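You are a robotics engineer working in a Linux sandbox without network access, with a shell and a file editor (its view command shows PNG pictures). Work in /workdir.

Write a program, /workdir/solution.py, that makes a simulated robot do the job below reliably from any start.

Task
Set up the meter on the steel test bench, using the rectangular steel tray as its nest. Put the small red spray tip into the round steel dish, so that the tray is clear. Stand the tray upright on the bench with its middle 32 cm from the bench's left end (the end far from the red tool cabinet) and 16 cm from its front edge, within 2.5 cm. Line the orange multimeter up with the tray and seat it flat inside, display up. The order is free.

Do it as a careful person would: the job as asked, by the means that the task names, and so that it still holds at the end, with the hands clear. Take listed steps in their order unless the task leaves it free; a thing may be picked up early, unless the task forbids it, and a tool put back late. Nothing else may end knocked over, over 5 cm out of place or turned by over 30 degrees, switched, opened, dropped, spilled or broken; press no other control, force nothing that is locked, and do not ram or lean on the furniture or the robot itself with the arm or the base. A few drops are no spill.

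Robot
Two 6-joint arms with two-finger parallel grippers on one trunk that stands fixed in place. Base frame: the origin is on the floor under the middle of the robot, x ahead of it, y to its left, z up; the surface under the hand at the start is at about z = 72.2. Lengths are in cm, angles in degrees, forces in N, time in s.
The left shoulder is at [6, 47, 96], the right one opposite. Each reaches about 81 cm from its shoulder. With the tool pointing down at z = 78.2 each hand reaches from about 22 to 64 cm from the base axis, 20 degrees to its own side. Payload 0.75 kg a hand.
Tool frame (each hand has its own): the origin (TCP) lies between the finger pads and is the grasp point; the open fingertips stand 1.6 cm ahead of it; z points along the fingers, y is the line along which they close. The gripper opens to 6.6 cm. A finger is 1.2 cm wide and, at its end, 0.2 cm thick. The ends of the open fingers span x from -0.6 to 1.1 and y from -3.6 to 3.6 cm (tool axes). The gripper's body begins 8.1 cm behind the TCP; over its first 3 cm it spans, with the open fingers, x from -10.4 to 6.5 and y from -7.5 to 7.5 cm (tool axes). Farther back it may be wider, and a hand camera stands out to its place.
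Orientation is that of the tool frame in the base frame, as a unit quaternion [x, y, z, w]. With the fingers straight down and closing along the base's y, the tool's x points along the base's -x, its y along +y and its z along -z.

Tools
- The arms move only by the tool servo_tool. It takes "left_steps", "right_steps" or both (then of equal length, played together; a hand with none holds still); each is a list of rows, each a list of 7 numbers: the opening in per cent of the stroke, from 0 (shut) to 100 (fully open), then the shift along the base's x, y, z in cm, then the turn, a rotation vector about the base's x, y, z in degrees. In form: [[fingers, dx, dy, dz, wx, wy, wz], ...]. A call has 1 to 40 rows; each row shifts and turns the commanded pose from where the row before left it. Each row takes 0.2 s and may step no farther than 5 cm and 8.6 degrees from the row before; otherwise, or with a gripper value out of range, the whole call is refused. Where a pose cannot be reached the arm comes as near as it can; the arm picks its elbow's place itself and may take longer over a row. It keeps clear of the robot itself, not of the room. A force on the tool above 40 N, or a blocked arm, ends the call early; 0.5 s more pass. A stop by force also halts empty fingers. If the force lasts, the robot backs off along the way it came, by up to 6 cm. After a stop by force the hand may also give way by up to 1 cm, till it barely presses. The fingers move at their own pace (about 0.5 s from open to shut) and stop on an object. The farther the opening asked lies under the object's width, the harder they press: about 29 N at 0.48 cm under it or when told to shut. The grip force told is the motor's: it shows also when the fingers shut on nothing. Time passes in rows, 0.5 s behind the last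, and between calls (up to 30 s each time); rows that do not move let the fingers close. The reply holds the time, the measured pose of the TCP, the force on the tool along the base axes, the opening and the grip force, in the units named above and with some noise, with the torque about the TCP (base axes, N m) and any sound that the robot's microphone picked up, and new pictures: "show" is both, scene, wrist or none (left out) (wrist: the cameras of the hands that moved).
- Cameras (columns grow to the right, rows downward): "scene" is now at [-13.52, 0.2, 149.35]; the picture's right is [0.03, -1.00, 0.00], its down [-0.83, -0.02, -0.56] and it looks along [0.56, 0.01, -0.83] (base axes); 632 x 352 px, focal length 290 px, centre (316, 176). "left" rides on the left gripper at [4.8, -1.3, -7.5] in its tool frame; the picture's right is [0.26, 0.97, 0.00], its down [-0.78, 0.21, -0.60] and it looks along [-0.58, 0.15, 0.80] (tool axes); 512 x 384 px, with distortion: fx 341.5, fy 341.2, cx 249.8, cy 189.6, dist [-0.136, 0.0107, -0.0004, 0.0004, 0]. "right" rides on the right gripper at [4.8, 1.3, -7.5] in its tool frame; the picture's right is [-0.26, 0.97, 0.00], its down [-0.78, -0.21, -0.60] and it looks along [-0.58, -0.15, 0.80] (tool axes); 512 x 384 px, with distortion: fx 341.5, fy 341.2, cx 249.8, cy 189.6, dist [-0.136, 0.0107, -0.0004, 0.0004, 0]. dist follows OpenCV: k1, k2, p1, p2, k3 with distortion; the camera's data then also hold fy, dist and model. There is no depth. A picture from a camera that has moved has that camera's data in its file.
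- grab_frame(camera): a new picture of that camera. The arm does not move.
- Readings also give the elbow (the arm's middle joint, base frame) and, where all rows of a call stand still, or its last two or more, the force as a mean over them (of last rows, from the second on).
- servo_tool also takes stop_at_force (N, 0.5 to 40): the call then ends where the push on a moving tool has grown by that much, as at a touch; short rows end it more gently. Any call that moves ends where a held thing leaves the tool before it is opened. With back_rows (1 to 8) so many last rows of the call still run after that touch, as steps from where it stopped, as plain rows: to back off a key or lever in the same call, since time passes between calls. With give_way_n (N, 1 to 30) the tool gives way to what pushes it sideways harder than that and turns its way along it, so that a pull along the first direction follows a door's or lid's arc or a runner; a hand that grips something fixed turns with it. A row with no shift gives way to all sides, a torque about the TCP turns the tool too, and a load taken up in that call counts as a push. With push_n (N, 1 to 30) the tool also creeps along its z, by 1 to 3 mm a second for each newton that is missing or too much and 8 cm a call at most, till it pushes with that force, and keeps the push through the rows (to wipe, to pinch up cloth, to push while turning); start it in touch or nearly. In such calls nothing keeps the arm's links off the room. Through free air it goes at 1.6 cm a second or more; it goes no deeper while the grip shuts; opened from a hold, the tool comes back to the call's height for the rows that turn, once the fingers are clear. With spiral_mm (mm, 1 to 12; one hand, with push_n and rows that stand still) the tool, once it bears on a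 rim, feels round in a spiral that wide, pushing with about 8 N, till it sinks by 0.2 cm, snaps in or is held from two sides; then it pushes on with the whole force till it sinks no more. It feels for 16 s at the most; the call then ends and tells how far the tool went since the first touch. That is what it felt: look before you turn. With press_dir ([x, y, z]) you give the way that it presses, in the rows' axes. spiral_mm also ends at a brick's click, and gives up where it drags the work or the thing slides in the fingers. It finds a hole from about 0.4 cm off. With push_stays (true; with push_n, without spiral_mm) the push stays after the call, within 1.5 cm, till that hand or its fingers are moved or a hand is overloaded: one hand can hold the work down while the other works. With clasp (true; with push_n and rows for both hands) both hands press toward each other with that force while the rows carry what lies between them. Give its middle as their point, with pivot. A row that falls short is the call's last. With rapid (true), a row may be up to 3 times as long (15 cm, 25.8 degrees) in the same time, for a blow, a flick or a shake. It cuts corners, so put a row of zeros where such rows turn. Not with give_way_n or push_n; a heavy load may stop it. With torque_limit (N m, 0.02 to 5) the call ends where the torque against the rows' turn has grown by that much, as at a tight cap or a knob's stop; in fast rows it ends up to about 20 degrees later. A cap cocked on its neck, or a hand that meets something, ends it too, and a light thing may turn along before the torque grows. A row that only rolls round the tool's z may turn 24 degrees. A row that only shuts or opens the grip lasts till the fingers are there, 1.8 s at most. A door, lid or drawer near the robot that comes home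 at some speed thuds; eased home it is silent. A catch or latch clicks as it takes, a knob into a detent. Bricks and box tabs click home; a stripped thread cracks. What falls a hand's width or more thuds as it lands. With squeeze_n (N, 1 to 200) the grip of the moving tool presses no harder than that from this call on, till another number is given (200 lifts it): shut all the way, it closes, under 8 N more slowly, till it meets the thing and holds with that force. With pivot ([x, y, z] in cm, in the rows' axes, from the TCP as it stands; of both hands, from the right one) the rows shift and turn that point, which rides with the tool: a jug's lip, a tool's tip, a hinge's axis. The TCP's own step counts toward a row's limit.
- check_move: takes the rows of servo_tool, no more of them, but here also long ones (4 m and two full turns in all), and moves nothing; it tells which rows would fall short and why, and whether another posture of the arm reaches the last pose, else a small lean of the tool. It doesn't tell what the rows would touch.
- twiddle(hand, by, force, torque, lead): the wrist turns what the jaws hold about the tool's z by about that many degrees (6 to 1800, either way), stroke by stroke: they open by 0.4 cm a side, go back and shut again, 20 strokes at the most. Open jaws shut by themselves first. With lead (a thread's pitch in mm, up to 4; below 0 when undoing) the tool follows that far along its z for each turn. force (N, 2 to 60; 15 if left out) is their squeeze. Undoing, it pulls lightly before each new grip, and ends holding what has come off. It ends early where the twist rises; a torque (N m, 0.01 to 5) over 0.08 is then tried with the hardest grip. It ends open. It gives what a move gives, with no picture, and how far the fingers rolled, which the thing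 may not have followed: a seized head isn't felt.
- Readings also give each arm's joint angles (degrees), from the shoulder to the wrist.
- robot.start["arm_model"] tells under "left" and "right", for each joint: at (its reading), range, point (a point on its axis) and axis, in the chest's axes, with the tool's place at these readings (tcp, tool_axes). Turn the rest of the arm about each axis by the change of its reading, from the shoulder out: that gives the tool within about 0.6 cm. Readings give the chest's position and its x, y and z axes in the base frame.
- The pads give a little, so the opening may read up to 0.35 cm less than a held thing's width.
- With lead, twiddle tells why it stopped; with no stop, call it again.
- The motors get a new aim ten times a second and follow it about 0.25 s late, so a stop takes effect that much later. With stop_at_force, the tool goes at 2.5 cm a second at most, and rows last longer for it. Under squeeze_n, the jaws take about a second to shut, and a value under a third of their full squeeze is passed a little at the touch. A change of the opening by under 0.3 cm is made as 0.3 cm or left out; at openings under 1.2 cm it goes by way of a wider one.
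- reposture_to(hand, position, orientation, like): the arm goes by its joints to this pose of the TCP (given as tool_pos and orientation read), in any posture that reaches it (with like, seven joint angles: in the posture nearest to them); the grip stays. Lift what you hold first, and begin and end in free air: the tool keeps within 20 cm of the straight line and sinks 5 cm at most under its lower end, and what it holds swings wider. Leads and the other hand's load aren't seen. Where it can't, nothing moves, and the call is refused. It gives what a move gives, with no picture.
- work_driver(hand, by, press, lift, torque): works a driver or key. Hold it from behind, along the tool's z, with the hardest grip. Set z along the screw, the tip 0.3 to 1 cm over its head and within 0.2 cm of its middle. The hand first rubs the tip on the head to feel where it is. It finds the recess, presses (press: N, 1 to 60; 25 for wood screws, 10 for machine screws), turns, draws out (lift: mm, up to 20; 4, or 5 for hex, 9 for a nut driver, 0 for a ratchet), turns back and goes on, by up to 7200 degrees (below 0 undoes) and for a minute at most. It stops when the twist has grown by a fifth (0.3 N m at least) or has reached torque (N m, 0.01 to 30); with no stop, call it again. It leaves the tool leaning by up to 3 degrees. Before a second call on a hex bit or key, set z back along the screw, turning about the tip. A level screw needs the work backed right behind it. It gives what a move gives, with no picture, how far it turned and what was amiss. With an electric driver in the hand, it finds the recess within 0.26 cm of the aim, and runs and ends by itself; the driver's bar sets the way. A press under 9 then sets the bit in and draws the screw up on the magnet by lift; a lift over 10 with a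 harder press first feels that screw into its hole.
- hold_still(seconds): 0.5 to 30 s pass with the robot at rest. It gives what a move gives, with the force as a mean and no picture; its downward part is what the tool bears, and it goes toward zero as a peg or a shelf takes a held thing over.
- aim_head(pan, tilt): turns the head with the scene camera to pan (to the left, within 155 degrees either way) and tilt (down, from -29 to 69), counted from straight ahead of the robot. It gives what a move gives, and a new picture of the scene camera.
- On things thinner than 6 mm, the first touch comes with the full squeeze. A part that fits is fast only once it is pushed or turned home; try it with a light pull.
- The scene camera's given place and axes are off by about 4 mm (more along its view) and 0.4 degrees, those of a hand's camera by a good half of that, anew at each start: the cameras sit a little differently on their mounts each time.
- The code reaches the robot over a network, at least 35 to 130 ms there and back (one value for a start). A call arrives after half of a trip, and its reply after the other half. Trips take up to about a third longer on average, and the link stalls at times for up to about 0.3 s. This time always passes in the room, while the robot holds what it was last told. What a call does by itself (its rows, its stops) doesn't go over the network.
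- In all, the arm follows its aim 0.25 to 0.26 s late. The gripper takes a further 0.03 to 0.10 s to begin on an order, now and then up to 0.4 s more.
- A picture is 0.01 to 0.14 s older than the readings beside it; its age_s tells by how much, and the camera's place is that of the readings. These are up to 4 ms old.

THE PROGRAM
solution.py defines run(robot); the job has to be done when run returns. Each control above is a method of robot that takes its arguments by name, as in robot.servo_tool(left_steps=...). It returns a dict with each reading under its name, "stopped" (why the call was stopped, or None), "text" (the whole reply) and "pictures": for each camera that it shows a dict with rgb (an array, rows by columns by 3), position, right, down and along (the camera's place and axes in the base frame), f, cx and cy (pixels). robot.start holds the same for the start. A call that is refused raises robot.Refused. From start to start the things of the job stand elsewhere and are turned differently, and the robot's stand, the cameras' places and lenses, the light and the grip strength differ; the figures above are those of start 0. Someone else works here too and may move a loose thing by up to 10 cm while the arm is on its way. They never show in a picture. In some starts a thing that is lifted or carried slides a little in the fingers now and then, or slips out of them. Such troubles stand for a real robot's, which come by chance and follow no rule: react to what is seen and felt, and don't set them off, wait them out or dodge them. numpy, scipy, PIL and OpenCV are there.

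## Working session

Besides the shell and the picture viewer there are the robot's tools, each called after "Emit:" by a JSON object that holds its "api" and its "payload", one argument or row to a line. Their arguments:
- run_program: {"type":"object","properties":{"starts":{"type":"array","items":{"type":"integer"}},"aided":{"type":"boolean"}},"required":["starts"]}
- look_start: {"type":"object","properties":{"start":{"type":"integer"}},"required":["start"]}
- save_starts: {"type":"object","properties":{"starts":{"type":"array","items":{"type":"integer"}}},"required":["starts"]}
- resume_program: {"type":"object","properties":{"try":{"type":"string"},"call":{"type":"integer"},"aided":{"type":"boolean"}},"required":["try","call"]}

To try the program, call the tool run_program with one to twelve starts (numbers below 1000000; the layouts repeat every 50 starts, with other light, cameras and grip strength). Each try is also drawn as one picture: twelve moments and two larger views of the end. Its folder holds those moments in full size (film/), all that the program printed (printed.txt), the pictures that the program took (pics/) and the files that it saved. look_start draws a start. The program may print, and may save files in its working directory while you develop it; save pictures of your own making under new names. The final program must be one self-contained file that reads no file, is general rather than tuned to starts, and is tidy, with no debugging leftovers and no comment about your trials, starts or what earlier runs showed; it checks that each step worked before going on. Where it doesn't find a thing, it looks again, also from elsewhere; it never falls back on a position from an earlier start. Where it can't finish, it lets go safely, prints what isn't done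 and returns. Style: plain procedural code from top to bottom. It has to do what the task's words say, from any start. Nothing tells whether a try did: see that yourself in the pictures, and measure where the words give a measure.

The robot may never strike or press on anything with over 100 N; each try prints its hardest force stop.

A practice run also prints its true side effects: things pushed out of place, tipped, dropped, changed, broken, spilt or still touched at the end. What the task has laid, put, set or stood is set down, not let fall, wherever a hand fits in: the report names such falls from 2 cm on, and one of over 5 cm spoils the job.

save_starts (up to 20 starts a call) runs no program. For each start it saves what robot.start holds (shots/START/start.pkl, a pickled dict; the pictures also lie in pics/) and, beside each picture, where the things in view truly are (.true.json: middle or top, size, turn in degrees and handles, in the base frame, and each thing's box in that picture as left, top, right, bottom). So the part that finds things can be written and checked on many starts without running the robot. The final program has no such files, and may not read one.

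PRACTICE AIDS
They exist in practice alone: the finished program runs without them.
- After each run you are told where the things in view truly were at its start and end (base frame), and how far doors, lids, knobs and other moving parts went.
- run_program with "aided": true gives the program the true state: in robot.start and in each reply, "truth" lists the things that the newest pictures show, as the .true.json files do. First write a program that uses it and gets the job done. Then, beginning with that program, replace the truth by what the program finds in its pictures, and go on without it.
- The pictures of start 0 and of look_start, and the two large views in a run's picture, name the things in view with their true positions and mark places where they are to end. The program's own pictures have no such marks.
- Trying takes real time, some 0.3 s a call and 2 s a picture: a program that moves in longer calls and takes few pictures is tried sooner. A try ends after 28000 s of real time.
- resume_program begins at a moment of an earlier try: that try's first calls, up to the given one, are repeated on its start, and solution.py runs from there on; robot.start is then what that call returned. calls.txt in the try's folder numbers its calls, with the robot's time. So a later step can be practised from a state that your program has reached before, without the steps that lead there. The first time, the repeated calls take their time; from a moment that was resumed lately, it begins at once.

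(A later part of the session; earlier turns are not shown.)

View /workdir/viz/tray_moved.png

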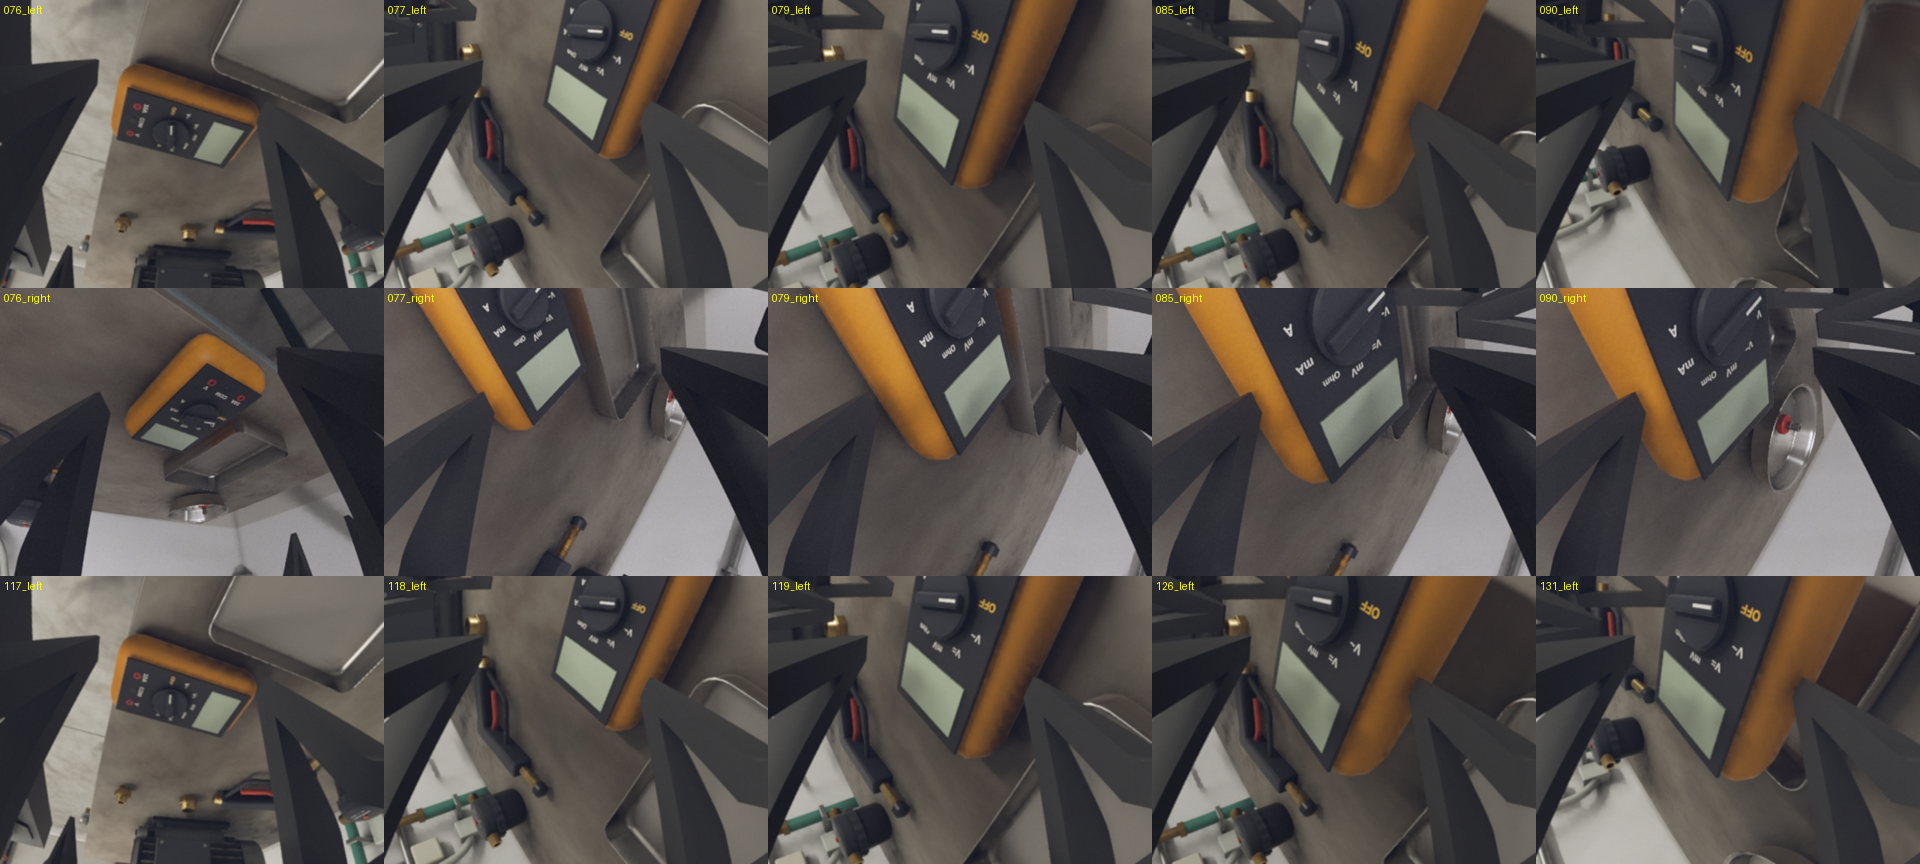

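```bash
cd /workdir && md5sum solution.py dev/final_v1.py && ls runs | tail -40 && for d in runs/059_* runs/064_*; do md5sum $d/solution.py; done | awk '{print $1}' | sort | uniq -c && python3 -m py_compile solution.py && grep -nE "open\(|truth|DEV|imwrite|pickle" solution.py | head
```

```text
4822b060e0e1177df398eb99e21ccff0  solution.py
4822b060e0e1177df398eb99e21ccff0  dev/final_v1.py
058_start338
058_start339
058_start350
058_start351
058_start352
058_start353
058_start354
059_start40
059_start41
059_start42
059_start43
059_start44
059_start45
059_start46
059_start47
059_start48
059_start49
060_start103427
060_start214538
060_start325649
060_start436701
060_start547812
060_start658923
060_start70041
060_start769034
060_start81305
060_start870145
060_start92216
060_start981256
061_start547812
062_start547812
063_start547812
064_start12002
064_start23109
064_start34213
064_start45318
064_start56420
064_start67524
064_start78632
064_start89744
     18 4822b060e0e1177df398eb99e21ccff0
```

```bash
cd /workdir && ls runs/064_start89744 && cat runs/064_start89744/printed.txt | head -60 && sed -n 55,85p runs/064_start89744/calls.txt | cut -c1-260
```

```text
calls.txt
film
film.png
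pics
printed.txt
solution.py
Done.
55 171.4 s servo_tool
56 172.8 s servo_tool
57 176.7 s servo_tool
58 177.8 s aim_head
59 185.4 s servo_tool
60 190.7 s servo_tool
61 192.6 s servo_tool
62 194.2 s servo_tool
63 195.4 s servo_tool
64 196.8 s servo_tool
65 197.8 s servo_tool
66 198.8 s servo_tool
67 201.4 s servo_tool
68 203.9 s servo_tool
69 205.9 s servo_tool
70 207.9 s servo_tool
71 209.9 s servo_tool
72 211.7 s servo_tool
73 214.1 s servo_tool
74 216.1 s servo_tool
75 218.3 s servo_tool
76 220.6 s servo_tool
77 222.3 s servo_tool
78 223.5 s servo_tool
79 224.7 s servo_tool
80 225.9 s servo_tool
81 227.5 s servo_tool
82 231.7 s servo_tool
83 232.8 s aim_head
84 239.2 s servo_tool
85 242.9 s servo_tool
```

```bash
cd /workdir && cat > solution.py <<'EOF'
def run(robot):
    r = robot.start
    for k in ("time", "left_tool_pos", "right_tool_pos", "left_force", "right_force", "stopped"):
        print(k, r.get(k))
    r = robot.grab_frame(camera="scene")
    for t in r.get("truth", []):
        print(t)
EOF
grep -n "^def " dev/final_v1.py | sed -n 1,200p
```

```text
36:def unit(v):
40:def heading(degrees):
45:def bearing(v):
49:def wrap(degrees, period=360):
53:def spin(vector):
57:def spin_of(matrix):
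61:def axes_of(degrees):
65:def at_height(xy, height):
69:def flat_pose(xy, turn=0.0):
73:def place(points, pose, pivot=None):
84:def outline(half_x, y0, y1, z, spacing, radius=0.01):
94:def underside(poses, spacing=1.0):
99:def beyond(xy, pose, size):
105:def disc(radius):
111:def project(pic, points):
123:def sample(image, pixels):
132:def read(pic, layers, points):
137:def blur(image, sigma):
141:def lightness(pic, sigma):
145:def orangeness(pic):
152:def redness(pic):
158:def against_bench(pic):
166:def without(pic, pose, size, margin=0.3):
179:def search(score, guess, spread, rounds=9, count=900):
192:def scan(score, places, turns):
204:def fit_edges(pic, points, normals, respond, pose, guess, spread, pivot, reaches):
233:def best_fit(fits, guess, spread):
237:def fit_meter(pic, guess, spread, pivot=None):
278:def fit_tray(pic, guess, spread, pivot):
304:def fit_tip(pic, spot):
314:def fit_mount(pic):
330:def find_bench(pic):
349:def from_corner(bench, xy):
355:def on_bench(bench, xy, margin):
360:def by_motor(bench, xy, margin):
365:def find_meter(pic, bench):
378:def find_tray(pic, bench):
399:def find_dish(pic, bench):
417:def find_vessels(pic, bench):
425:def find_tip(pic, region):
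442:def clutter_heights(pic, bench):
466:def aim(toward, lean, roll=0.0):
474:def new_job(robot):
496:def forward(arm, q):
508:def inverse(arm, p, tool, q, low=-np.inf, high=np.inf):
523:def error_map(arm, q):
532:def tool_error(arm, q):
537:def lead(arm, q):
546:def relax(arm):
552:def take(job, reply):
564:def between(a, b, t):
568:def row_count(a, b, step, turn):
572:def play(job, commands, show, rest):
601:def move(job, ways, step=3.5, show="none", rest=1, learn=0.6):
625:def set_grip(job, hand, width):
630:def high_way(arm, p, tool):
640:def travel(job, poses, show="none"):
645:def unwind(job, hand, pose):
658:def hand_balls(width):
667:def mask_balls(pic, points, radii):
674:def picture(job, camera):
682:def scene_picture(job):
698:def hand_picture(job, hand):
717:def note(job, name, pose):
729:def observe(job, hand, name, least_view=0.2):
774:def ramp(value, easy, limit):
779:def room(job, hollow=True, **instead):
798:def clearance(space, points):
804:def hand_cost(job, hand, p, tool, space, width=OPENING, reach=(51, 58)):
823:def meter_room(poses, space):
828:def plan_view(job, hand, target, shared=False):
842:def raised(pose, height):
846:def aligned(pose, other):
851:def clasp_pose(pose, hand, toward, gap=0.0, lift=0.0):
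860:def plan_carry(job, starts, end, space):
876:def seat_effort(job, starts):
883:def staging_place(job):
892:def push_path(meter, pushes):
906:def pushing_edge(tool, forward):
913:def push_options(job, meter, space, most_risk):
936:def plan_push(job, target, most_risk=1.0):
960:def wall_pose(pose, wall, along, turn, lean, back=0.0):
967:def plan_tray(job, end):
981:def pinch_pose(spot, toward, lean, back=0.0):
987:def plan_pinch(job, hand, spots, width, best_lean, space):
998:def plan_drop(job, hand, best_lean):
1003:def plan_tip(job, spot):
1023:def park(job):
1036:def look_at(job, hands, xy, height):
1043:def nearer_hand(job, xy):
1047:def on_tray(job):
1052:def seated(job):
1057:def tip_in_dish(job):
1061:def tray_off(job):
1065:def still_there(job, hands, name, planned, enough=any):
1070:def scene_shows_meter(job):
1076:def see_tip(job, hand, near):
1083:def see_meter(job, hands):
1094:def read_scene(job):
1122:def survey(job):
1141:def inspect_tray(job):
1158:def search_tip(job):
1172:def withdraw(job, hand, width, show="none"):
1179:def move_tray(job, target):
1200:def tip_spot(job):
1205:def pick_tip(job):
1232:def holds_tip(job, hand):
1236:def see_dish(job):
1244:def move_tip(job):
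1268:def push_meter(job, plan):
1291:def between_fingertips(job):
1297:def levelled(pose):
1302:def mark_hold(job, hold):
1309:def squeeze(job):
1317:def clasp(job, hold):
1339:def carry(job, hold, end, look=False):
1369:def unclasp(job):
1379:def swing(pose):
1385:def downhill(tilt):
1389:def lift_meter(job, hold):
1401:def line_up(job, hold):
1415:def lower_in(job, hold):
1430:def set_down(job, hold, pose):
1436:def seat(job, hold):
1445:def unseat(job, hold):
1453:def carry_meter(job, action):
1468:def undone(job):
1474:def next_step(job):
1493:def run(robot):
```

Emit:
{"api": "resume_program", "payload": {
  "try": "064_start89744",
  "call": 68,
  "aided": true
}}

```text
start 89744: the program ran to its end; ended at 204 s after 1 calls; force stops 0; side effects: multimeter is still touched; picture: runs/065_start89744/film.png
truly, at the start (base frame, cm): red spray tip middle [42.0, 21.7, 74.0], turned -90.0 degrees; parts dish top [63.1, 17.2, 73.6], turned -97.0 degrees; steel drip tray middle [42.0, 21.7, 73.9], turned -90.0 degrees; the steel test bench top [47.0, 10.0, 72.2], turned -90.0 degrees; orange multimeter middle [37.7, -12.4, 75.0], turned -5.0 degrees; drip tray top [42.0, 21.7, 72.6], turned -90.0 degrees; steel parts dish middle [63.1, 17.2, 74.3], turned -97.0 degrees; black spray gun middle [55.3, -24.0, 73.8], turned -80.0 degrees; brass hose nipple middle [32.0, -41.2, 73.9], turned -50.0 degrees; brass hose union middle [46.0, -39.7, 73.7], turned -110.0 degrees
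truly, at the end (base frame, cm): red spray tip middle [61.8, 18.4, 75.0], turned -68.0 degrees; parts dish top [63.1, 17.2, 73.6], turned -97.0 degrees; steel drip tray middle [42.3, 5.6, 73.9], turned -90.0 degrees; the steel test bench top [47.0, 10.0, 72.2], turned -90.0 degrees; orange multimeter middle [36.1, -5.9, 78.9], turned -91.0 degrees; black spray gun middle [55.3, -24.0, 73.8], turned -80.0 degrees; brass hose union middle [46.0, -39.7, 73.7], turned -110.0 degrees; brass hose nipple middle [32.0, -41.2, 73.9], turned -50.0 degrees; steel parts dish middle [63.1, 17.2, 74.3], turned -97.0 degrees; black filter housing middle [72.0, -18.7, 76.6], turned -90.0 degrees
truly, parts that move: motor shaft turns from 0 (shut) to 360 (open) degrees: 0 at the start, 0 to 0 on the way, 0 at the end
time 203.9
left_tool_pos [36.32, -1.8, 82.88]
right_tool_pos [36.31, -9.95, 83.54]
left_force [12.7, -1.9, -13.7]
right_force [-10.5, -26.3, 5.8]
stopped None
{'name': 'red spray tip', 'centre': [61.8, 18.4, 75.0], 'size': [2.8, 2.8, 2.9], 'yaw': -68.0, 'tilt': 0, 'foot_top_z': [73.6, 76.5]}
{'name': 'parts dish', 'top': [63.1, 17.2, 73.6], 'size': [9.4, 9.4], 'yaw': -97.0}
{'name': 'steel drip tray', 'centre': [42.3, 5.6, 73.9], 'size': [13.0, 18.0, 3.5], 'yaw': -90.0, 'tilt': 0, 'foot_top_z': [72.2, 75.7]}
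{'name': 'the steel test bench', 'top': [47.0, 10.0, 72.2], 'size': [40.0, 32.0], 'yaw': -90.0}
{'name': 'orange multimeter', 'centre': [36.1, -5.9, 78.9], 'size': [9.8, 16.0, 5.6], 'yaw': -91.0, 'tilt': 9, 'foot_top_z': [74.7, 83.1]}
{'name': 'drip tray', 'top': [42.3, 5.6, 72.6], 'size': [12.4, 17.4], 'yaw': -90.0}
{'name': 'black spray gun', 'centre': [55.3, -24.0, 73.8], 'size': [22.3, 14.9, 3.2], 'yaw': -80.0, 'tilt': 0, 'foot_top_z': [72.2, 75.4]}
{'name': 'brass hose union', 'centre': [46.0, -39.7, 73.7], 'size': [3.9, 3.4, 3.0], 'yaw': -110.0, 'tilt': 0, 'foot_top_z': [72.2, 75.2]}
{'name': 'brass hose nipple', 'centre': [32.0, -41.2, 73.9], 'size': [3.5, 3.0, 3.5], 'yaw': -50.0, 'tilt': 0, 'foot_top_z': [72.2, 75.7]}
{'name': 'steel parts dish', 'centre': [63.1, 17.2, 74.3], 'size': [15.0, 14.6, 4.2], 'yaw': -97.0, 'tilt': 0, 'foot_top_z': [72.2, 76.4]}
{'name': 'black filter housing', 'centre': [72.0, -18.7, 76.6], 'size': [10.6, 8.2, 8.8], 'yaw': -90.0, 'tilt': 0, 'foot_top_z': [72.2, 80.9]}
```

Emit:
{"api": "resume_program", "payload": {
  "try": "064_start89744",
  "call": 69,
  "aided": true
}}

```text
start 89744: the program ran to its end; ended at 206 s after 1 calls; force stops 0; side effects: multimeter is still touched; picture: runs/066_start89744/film.png
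truly, at the start (base frame, cm): red spray tip middle [42.0, 21.7, 74.0], turned -90.0 degrees; parts dish top [63.1, 17.2, 73.6], turned -97.0 degrees; steel drip tray middle [42.0, 21.7, 73.9], turned -90.0 degrees; the steel test bench top [47.0, 10.0, 72.2], turned -90.0 degrees; orange multimeter middle [37.7, -12.4, 75.0], turned -5.0 degrees; drip tray top [42.0, 21.7, 72.6], turned -90.0 degrees; steel parts dish middle [63.1, 17.2, 74.3], turned -97.0 degrees; black spray gun middle [55.3, -24.0, 73.8], turned -80.0 degrees; brass hose nipple middle [32.0, -41.2, 73.9], turned -50.0 degrees; brass hose union middle [46.0, -39.7, 73.7], turned -110.0 degrees
truly, at the end (base frame, cm): red spray tip middle [61.8, 18.4, 75.0], turned -68.0 degrees; parts dish top [63.1, 17.2, 73.6], turned -97.0 degrees; steel drip tray middle [43.2, 9.1, 73.9], turned -91.0 degrees; orange multimeter middle [38.1, -2.3, 79.0], turned -91.0 degrees; steel parts dish middle [63.1, 17.2, 74.3], turned -97.0 degrees; black spray gun middle [55.3, -24.0, 73.8], turned -80.0 degrees; brass hose union middle [46.0, -39.7, 73.7], turned -110.0 degrees; black filter housing middle [72.0, -18.7, 76.6], turned -90.0 degrees; brass hose nipple middle [32.0, -41.2, 73.9], turned -50.0 degrees
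time 205.9
left_tool_pos [38.24, 1.72, 83.06]
right_tool_pos [38.24, -6.46, 83.59]
left_force [13.7, -0.7, -14.7]
right_force [-10.9, -27.0, 5.5]
stopped None
{'name': 'red spray tip', 'centre': [61.8, 18.4, 75.0], 'size': [2.8, 2.8, 2.9], 'yaw': -68.0, 'tilt': 0, 'foot_top_z': [73.6, 76.5]}
{'name': 'parts dish', 'top': [63.1, 17.2, 73.6], 'size': [9.4, 9.4], 'yaw': -97.0}
{'name': 'steel drip tray', 'centre': [43.2, 9.1, 73.9], 'size': [13.0, 18.0, 3.5], 'yaw': -91.0, 'tilt': 0, 'foot_top_z': [72.2, 75.7]}
{'name': 'the steel test bench', 'top': [47.0, 10.0, 72.2], 'size': [40.0, 32.0], 'yaw': -90.0}
{'name': 'orange multimeter', 'centre': [38.1, -2.3, 79.0], 'size': [9.8, 16.0, 5.6], 'yaw': -91.0, 'tilt': 10, 'foot_top_z': [74.7, 83.4]}
{'name': 'drip tray', 'top': [43.2, 9.1, 72.6], 'size': [12.4, 17.4], 'yaw': -91.0}
{'name': 'steel parts dish', 'centre': [63.1, 17.2, 74.3], 'size': [15.0, 14.6, 4.2], 'yaw': -97.0, 'tilt': 0, 'foot_top_z': [72.2, 76.4]}
{'name': 'black spray gun', 'centre': [55.3, -24.0, 73.8], 'size': [22.3, 14.9, 3.2], 'yaw': -80.0, 'tilt': 0, 'foot_top_z': [72.2, 75.4]}
{'name': 'brass hose union', 'centre': [46.0, -39.7, 73.7], 'size': [3.9, 3.4, 3.0], 'yaw': -110.0, 'tilt': 0, 'foot_top_z': [72.2, 75.2]}
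{'name': 'black filter housing', 'centre': [72.0, -18.7, 76.6], 'size': [10.6, 8.2, 8.8], 'yaw': -90.0, 'tilt': 0, 'foot_top_z': [72.2, 80.9]}
{'name': 'brass hose nipple', 'centre': [32.0, -41.2, 73.9], 'size': [3.5, 3.0, 3.5], 'yaw': -50.0, 'tilt': 0, 'foot_top_z': [72.2, 75.7]}
```

Emit:
{"api": "resume_program", "payload": {
  "try": "064_start89744",
  "call": 70,
  "aided": true
}}

```text
start 89744: the program ran to its end; ended at 208 s after 1 calls; force stops 0; side effects: multimeter is still touched; picture: runs/067_start89744/film.png
truly, at the start (base frame, cm): red spray tip middle [42.0, 21.7, 74.0], turned -90.0 degrees; parts dish top [63.1, 17.2, 73.6], turned -97.0 degrees; steel drip tray middle [42.0, 21.7, 73.9], turned -90.0 degrees; the steel test bench top [47.0, 10.0, 72.2], turned -90.0 degrees; orange multimeter middle [37.7, -12.4, 75.0], turned -5.0 degrees; drip tray top [42.0, 21.7, 72.6], turned -90.0 degrees; steel parts dish middle [63.1, 17.2, 74.3], turned -97.0 degrees; black spray gun middle [55.3, -24.0, 73.8], turned -80.0 degrees; brass hose nipple middle [32.0, -41.2, 73.9], turned -50.0 degrees; brass hose union middle [46.0, -39.7, 73.7], turned -110.0 degrees
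truly, at the end (base frame, cm): red spray tip middle [61.8, 18.4, 75.0], turned -68.0 degrees; parts dish top [63.1, 17.2, 73.6], turned -97.0 degrees; steel drip tray middle [43.9, 12.3, 73.9], turned -85.0 degrees; orange multimeter middle [40.2, 1.1, 79.3], turned -92.0 degrees; drip tray top [43.9, 12.3, 72.6], turned -85.0 degrees; steel parts dish middle [63.1, 17.2, 74.3], turned -97.0 degrees; black spray gun middle [55.3, -24.0, 73.8], turned -80.0 degrees; black filter housing middle [72.0, -18.7, 76.6], turned -90.0 degrees; brass hose union middle [46.0, -39.7, 73.7], turned -110.0 degrees; brass hose nipple middle [32.0, -41.2, 73.9], turned -50.0 degrees
time 207.9
left_tool_pos [40.41, 5.17, 83.27]
right_tool_pos [40.34, -2.98, 83.91]
left_force [14.0, 1.0, -14.1]
right_force [-11.4, -28.2, 5.9]
stopped None
{'name': 'red spray tip', 'centre': [61.8, 18.4, 75.0], 'size': [2.8, 2.8, 2.9], 'yaw': -68.0, 'tilt': 0, 'foot_top_z': [73.6, 76.5]}
{'name': 'parts dish', 'top': [63.1, 17.2, 73.6], 'size': [9.4, 9.4], 'yaw': -97.0}
{'name': 'steel drip tray', 'centre': [43.9, 12.3, 73.9], 'size': [13.0, 18.0, 3.5], 'yaw': -85.0, 'tilt': 0, 'foot_top_z': [72.2, 75.7]}
{'name': 'the steel test bench', 'top': [47.0, 10.0, 72.2], 'size': [40.0, 32.0], 'yaw': -90.0}
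{'name': 'orange multimeter', 'centre': [40.2, 1.1, 79.3], 'size': [9.8, 16.0, 5.6], 'yaw': -92.0, 'tilt': 10, 'foot_top_z': [75.0, 83.6]}
{'name': 'drip tray', 'top': [43.9, 12.3, 72.6], 'size': [12.4, 17.4], 'yaw': -85.0}
{'name': 'steel parts dish', 'centre': [63.1, 17.2, 74.3], 'size': [15.0, 14.6, 4.2], 'yaw': -97.0, 'tilt': 0, 'foot_top_z': [72.2, 76.4]}
{'name': 'black spray gun', 'centre': [55.3, -24.0, 73.8], 'size': [22.3, 14.9, 3.2], 'yaw': -80.0, 'tilt': 0, 'foot_top_z': [72.2, 75.4]}
{'name': 'black filter housing', 'centre': [72.0, -18.7, 76.6], 'size': [10.6, 8.2, 8.8], 'yaw': -90.0, 'tilt': 0, 'foot_top_z': [72.2, 80.9]}
{'name': 'brass hose union', 'centre': [46.0, -39.7, 73.7], 'size': [3.9, 3.4, 3.0], 'yaw': -110.0, 'tilt': 0, 'foot_top_z': [72.2, 75.2]}
{'name': 'brass hose nipple', 'centre': [32.0, -41.2, 73.9], 'size': [3.5, 3.0, 3.5], 'yaw': -50.0, 'tilt': 0, 'foot_top_z': [72.2, 75.7]}
```

```bash
cd /workdir && cp dev/final_v1.py solution.py && md5sum solution.py && sed -n 1,34p solution.py && sed -n 842,882p solution.py && sed -n 1286,1503p solution.py
```

```text
4822b060e0e1177df398eb99e21ccff0  solution.py
"""Sets up the multimeter in the steel tray.

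The meter is slid into line beside the tray's place with shut fingers, the tray is carried there by one wall, and
the red tip is put into the dish. The meter is wider than a gripper opens, so both hands then clasp it between
their lower fingertips and seat it. Before each step the head camera surveys the bench, which also checks the
step before; the hand cameras refine what it found.
Poses of things are [x, y, z of the underside, heading of the short axis, tilt about x, tilt about y].
"""
import cv2
import numpy as np
from numpy.linalg import norm
from scipy.spatial.transform import Rotation as Rot

BENCH_Z = 72.2
BENCH_DEPTH = 57.5                       # the robot's platform hides the front edge, so it is reckoned from the back
FROM_LEFT, FROM_FRONT = 32.0, 16.0
METER = np.array([4.9, 8.0, 5.6])        # half width, half length, height
PLATE = np.array([3.8, 6.83, 4.65])      # the meter's dark face: half width, half length, height
DISPLAY = np.array([3.05, 2.5, 5.97])    # half width, from, to
TRAY = np.array([6.48, 8.98, 3.5])       # half width, half length, height
DISH = np.array([7.4, 7.4, 4.2])
TIP = np.array([1.5, 1.5, 3.0])
DISC = np.array([1.4, 0.97])             # the tip's red foot: radius, height
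TRAY_FLOOR, DISH_FLOOR = 0.4, 1.4
PLATFORM = np.array([17.5, 60.0, 83.8])  # the robot's own platform: front, half width, top
MOTOR = np.array([14.0, 78.0])           # the fixed motor begins this far from the bench's front edge and left end
GRID = np.stack(np.meshgrid(np.arange(0, 95, 0.5), np.arange(-80, 70, 0.5), indexing="ij"), -1)
UP = np.array([0.0, 0.0, 1.0])
FLAT = np.array([1, 1, 1e-3, 1, 1e-3, 1e-3])
CAMERA_AXES = ("right", "down", "along")
SURE = 0.55                              # the score from which the tray or the dish counts as found


# ---------------------------------------------------------------- geometry
def raised(pose, height):
    return pose * [1, 1, 0, 1, 0, 0] + np.r_[0, 0, BENCH_Z + height, 0, 0, 0]


def aligned(pose, other):
    """The other pose, with that of its two headings which lies nearer to this one's."""
    return raised(other + np.round((pose - other) / 180) * [0, 0, 0, 180, 0, 0], 0)


def clasp_pose(pose, hand, toward, gap=0.0, lift=0.0):
    """The pose of a hand that heads this way with its lower fingertip at the middle of the meter's long side."""
    outward = heading(pose[..., 3]) * SIDE[hand] * np.sign(heading(pose[..., 3])[..., 1:2])
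    point = outward * (METER[0] + gap + 0.56 * np.abs(np.cross(outward, heading(toward))[..., 2:])) + UP * CLASP_HEIGHT
    point = point + np.cross(np.radians(pose[..., [4, 5, 3]]) * [1, 1, 0], point)
    tool = aim(toward, CLASP_LEAN, -90 * SIDE[hand])
    return pose[..., :3] + point + UP * lift - tool @ FINGERTIP[hand], tool


def plan_carry(job, starts, end, space):
    """For poses of the meter: the effort of lifting it between both hands and carrying it to an end pose, and the
    heading that each hand best keeps on the way. A stretched arm cannot squeeze within its force limit."""
    ends = aligned(starts, end)
    path = np.vstack([np.linspace(raised(starts, OVER_RIM), raised(ends, OVER_RIM), 3), [raised(ends, 1.4)]])
    effort, towards = 0, {}
    for hand in HANDS:
        options = wrap(end[3] - 90, 180) - 90 * SIDE[hand] + np.arange(-15, 16, 5)
        costs = [hand_cost(job, hand, *clasp_pose(starts, hand, toward, 0.5, 0.6), space, reach=(43.5, 47.5))
                 + hand_cost(job, hand, *clasp_pose(path, hand, toward), space, reach=(44, 56)).max(0)
                 + ramp(np.abs(wrap(toward - starts[:, 3], 180)), 6, 30) + ramp(abs(wrap(toward - end[3], 180)), 0, 30)
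                 for toward in options]
        effort, towards[hand] = effort + np.min(costs, axis=0) / 2, options[np.argmin(costs, axis=0)]
    return effort, towards


def seat_effort(job, starts):
    """How hard it is to seat the meter from these poses, and how much it is there in the tray's way."""
    space = room(job, meter=None, tip=None, tray=job["goal"])
    crowding = ramp(np.minimum(meter_room(starts, space), beyond(starts, job["goal"], TRAY)), 3.2, 0.8)
    return plan_carry(job, starts, job["goal"], space)[0] + crowding


    return done


# ---------------------------------------------------------------- both hands: the meter

def between_fingertips(job):
    """The pose of the line from the left lower fingertip to the right one, and its length."""
    left, right = (job[hand]["p"] + job[hand]["R"] @ FINGERTIP[hand] for hand in HANDS)
    return np.r_[(left + right) / 2, bearing(right - left), 0, 0], norm(right - left)


def levelled(pose):
    """The pose that the meter takes if it swings level about its clasped middle."""
    return np.r_[place(CLASP_HEIGHT * UP[None], pose)[0] - CLASP_HEIGHT * UP, pose[3], 0, 0]


def mark_hold(job, hold):
    """Notes how the meter lies between the fingertips. False if that is no safe hold."""
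    line, hold["width"] = between_fingertips(job)
    hold["offset"] = line - levelled(job["meter"])
    return norm(hold["offset"][:3] - UP * CLASP_HEIGHT) < 1.8 and abs(hold["width"] - 2 * METER[0]) < 1.4


def squeeze(job):
    """Has both hands press toward each other from where they now are."""
    inward = heading(between_fingertips(job)[0][3])
    for hand in HANDS:
        job[hand].update(slack=np.zeros(6), bias=np.zeros(6), push=SIDE[hand] * inward * job["squeeze"])
    return play(job, {hand: [lead(job[hand], job[hand]["q"])] for hand in HANDS}, "none", 1)


def clasp(job, hold):
    """Brings both lower fingertips against the meter, looking again on the way. False if it is not between them.
    Hands that point away from the robot touch with their fingertips' near corners, so they are set farther out."""
    planned, toe = job["meter"].copy(), (hold["left"] - hold["right"] + 180) / 2
    shift = job["balance"] + [np.interp(toe, [-2, 5], [0, 0.35]), 0, 0, 0, 0, 0]

    def poses(gaps, lift):
        return {hand: clasp_pose(job["meter"] + shift, hand, hold[hand], gap, lift) for hand, gap in zip(HANDS, gaps)}

    def go(gaps, lift, **options):
        return move(job, {hand: [pose] for hand, pose in poses(gaps, lift).items()}, **options)

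    for hand in HANDS:
        job[hand]["touch"] = FINGERTIP[hand]
    return (look_at(job, HANDS, planned, 3) and still_there(job, HANDS, "meter", planned, any if on_tray(job) else all)
            and travel(job, poses((3, 3), 6), "wrist") and still_there(job, HANDS, "meter", planned)
            and go((1.5, 1.5), 1.5, step=2, show="wrist") and still_there(job, HANDS, "meter", planned)
            and go((0.7, 0.9), 0.2, step=1) and go((0.15, 0.6), 0, step=0.4)
            and move(job, {"right": [poses((0, -0.3), 0)["right"]]}, step=0.4, learn=0)
            and squeeze(job) and squeeze(job) and mark_hold(job, hold))


def carry(job, hold, end, look=False):
    """Takes the clasped meter to a pose in short moves, keeping up the squeeze till it is about to land.
    In a lift a stretched arm goes first, so that the other does not bear down on it. False if it does not get there;
    the next squeeze is then gentler if an arm was overloaded, and firm if the meter slipped out."""
    if hold["lost"]:
        return False
    start = levelled(job["meter"])
    count = int(max(norm(end[:3] - start[:3]) / 4.6, abs(end[3] - start[3]) / 12)) + 1
    for k, pose in enumerate(np.linspace(start, end, count + 1)[1:]):
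        line, ways = pose + hold["offset"], {}
        for hand in HANDS:
            arm, inward, tool = job[hand], SIDE[hand] * heading(line[3]), aim(hold[hand], CLASP_LEAN, -90 * SIDE[hand])
            arm["push"] = inward * job["squeeze"] + UP * METER_WEIGHT / 2
            if pose[2] < BENCH_Z + 1:
                arm.update(push=inward * 0.6 * job["squeeze"], slack=np.zeros(6))
            ways[hand] = [(line[:3] - inward * hold["width"] / 2 - tool @ FINGERTIP[hand], tool)]
            if k == 0 and end[2] > start[2] + 1.5:
                stretch = norm(arm["p"] - HAND * tool[:, 2] - arm["points"][1])
                ways[hand].insert(0, (arm["p"] + UP * np.interp(stretch, [42, 47], [0, 1]), arm["R"]))
        moved = move(job, ways, step=0.7, learn=0.4, show="wrist" if look and k == count - 1 else "none")
        line, width = between_fingertips(job)
        job["meter"] = pose + wrap(line - hold["offset"] - pose)
        hold.update(lost=job["left"]["stopped"] or abs(width - hold["width"]) > 0.7, width=width)
        if hold["lost"]:
            job["squeeze"] = max(job["squeeze"] - 1.5, GENTLE) if job["left"]["stopped"] else FIRM
        if hold["lost"] or not moved:
            return False
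    return not look or see_meter(job, HANDS) and mark_hold(job, hold)


def unclasp(job):
    """Eases the squeeze and takes both hands out and up."""
    outward = -heading(between_fingertips(job)[0][3])
    for hand in HANDS:
        job[hand]["push"], job[hand]["bias"] = np.zeros(3), np.zeros(6)
    for out, up, step in ((0.7, 0.3, 0.5), (2.5, 6, 1.8)):
        move(job, {hand: [(job[hand]["p"] + SIDE[hand] * out * outward + up * UP, job[hand]["R"])] for hand in HANDS},
             step=step, learn=0)


def swing(pose):
    """That part of the meter's tilt which is about the line between the fingertips."""
    axis = axes_of(pose[3])[0]
    return axis * (pose[4:] @ axis)


def downhill(tilt):
    return unit(tilt[::-1] * [1, -1])


def lift_meter(job, hold):
    """Lifts the clasped meter above the tray's rim. False if it fails to, or if one end hangs low enough to
    catch the rim. If that end sank in the lift, the next clasp is made nearer to it."""
    was_level = norm(swing(job["meter"])) < 4
    if not carry(job, hold, raised(job["meter"], OVER_RIM), look=True):
        return False
    if norm(swing(job["meter"])) < 4:
        return True
    job["balance"][:2] += 0.3 * was_level * downhill(swing(job["meter"]))
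    return False


def line_up(job, hold):
    """Brings the held meter over the tray, by what the hands' cameras show of both. False if the tray is not there."""
    for _ in range(4):
        if not (carry(job, hold, raised(aligned(job["meter"], job["tray"]), OVER_RIM), look=True)
                and any([observe(job, hand, "tray", 0.06) for hand in HANDS])
                and see_meter(job, HANDS) and mark_hold(job, hold)):
            return False
        miss = levelled(job["meter"]) - aligned(job["meter"], job["tray"])
        across, along = axes_of(job["tray"][3]) @ miss[:2]
        if abs(across) < 0.55 and abs(along) < 0.3 and abs(miss[3]) < 3:
            break
    return True


def lower_in(job, hold):
    """Lowers the held meter into the tray. If an end or a side catches on the rim, draws it off that wall."""
    target, axes, hanging = aligned(job["meter"], job["tray"]), axes_of(job["meter"][3]), swing(job["meter"])
    for tries_left in (2, 1, 0):
        if not carry(job, hold, raised(target, HALFWAY), look=True) or not tries_left:
            break
        tilts = axes @ (job["meter"][4:] - hanging)
        edges = job["meter"][2] - BENCH_Z + METER[[1, 0]] * np.radians(np.abs(tilts))
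        caught = (np.abs(tilts) > 4.5) & (edges > TRAY[2] - np.array([0.8, 0.2]))
        if not caught.any():
            break
        target[:2] += 0.5 * downhill((tilts * caught) @ axes)
    return all([carry(job, hold, raised(target, height)) for height in (LOW, TRAY_FLOOR + 0.2)])


def set_down(job, hold, pose):
    """Carries the held meter on to a free place on the bench and lowers it there."""
    away = [raised(job["meter"], OVER_RIM), raised(pose, OVER_RIM)] if on_tray(job) else []
    return all(carry(job, hold, step) for step in away + [raised(pose, height) for height in (HALFWAY, LOW, 0.2)])


def seat(job, hold):
    """Takes the clasped meter into the tray, from the bench or from the rim. If the tray is gone, it is put back."""
    home, perched = job["meter"].copy(), on_tray(job)
    if (lift_meter(job, hold) or perched) and (line_up(job, hold) or perched):
        return lower_in(job, hold)
    set_down(job, hold, home)
    return False


def unseat(job, hold):
    """Takes the clasped meter out of the tray. If it would not clear the rim, it is put back."""
    if lift_meter(job, hold):
        return set_down(job, hold, aligned(job["meter"], staging_place(job)))
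    lower_in(job, hold)
    return False


def carry_meter(job, action):
    """Clasps the meter between both hands, seats or unseats it, and lets go."""
    end = job["tray"] if action is seat else staging_place(job)
    effort, towards = plan_carry(job, job["meter"][None], end, room(job, meter=None, tip=None))
    hold = {"lost": False, **{hand: towards[hand][0] for hand in HANDS}}
    if effort[0] > 2:
        return False
    done = clasp(job, hold) and action(job, hold)
    unclasp(job)
    job["doubt"][SLOTS["tray"], SLOTS["tray"]] += np.diag([0.5, 0.5, 3])  # it may have been nudged
    return done


# ---------------------------------------------------------------- the job

def undone(job):
    checks = {"the tip is not in the dish": tip_in_dish(job), "the tray is not in its place": tray_off(job) < 1.8,
              "the meter is not seated in the tray": seated(job)}
    return [text for text, good in checks.items() if not good]


def next_step(job):
    """Does what is next to do, by how things now stand."""
    if not tip_in_dish(job) and beyond(job["tip"], job["tray"], TRAY) > 0:
        return move_tip(job)
    if on_tray(job):
        return carry_meter(job, unseat if seated(job) or not tip_in_dish(job) else seat)
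    target = staging_place(job)
    now, best = seat_effort(job, np.array([job["meter"], target]))
    push = plan_push(job, target) if now > best + 0.2 else None
    if push is not None:
        return push_meter(job, push)
    if tray_off(job) > 0.9 or abs(wrap(job["tray"][3] - job["goal"][3], 180)) > 8:
        return move_tray(job, job["goal"])
    if not tip_in_dish(job):
        return move_tip(job)
    push = plan_push(job, target, most_risk=1.6) if now > 2 else None
    return carry_meter(job, seat) if push is None else push_meter(job, push)


def run(robot):
    """Surveys the bench and takes the next step, till the survey shows the job done or no more can be done."""
    job, failures = new_job(robot), 0
    for step in range(MOST_STEPS + 1):
        missing = survey(job)
        left = ["the %s was not found" % name for name in missing] or undone(job)
        if missing or not left or step == MOST_STEPS or failures == MOST_FAILURES:
            break
        failures = 0 if next_step(job) else failures + 1
    park(job)
    print("Not done: " + "; ".join(left) if left else "Done.")
```

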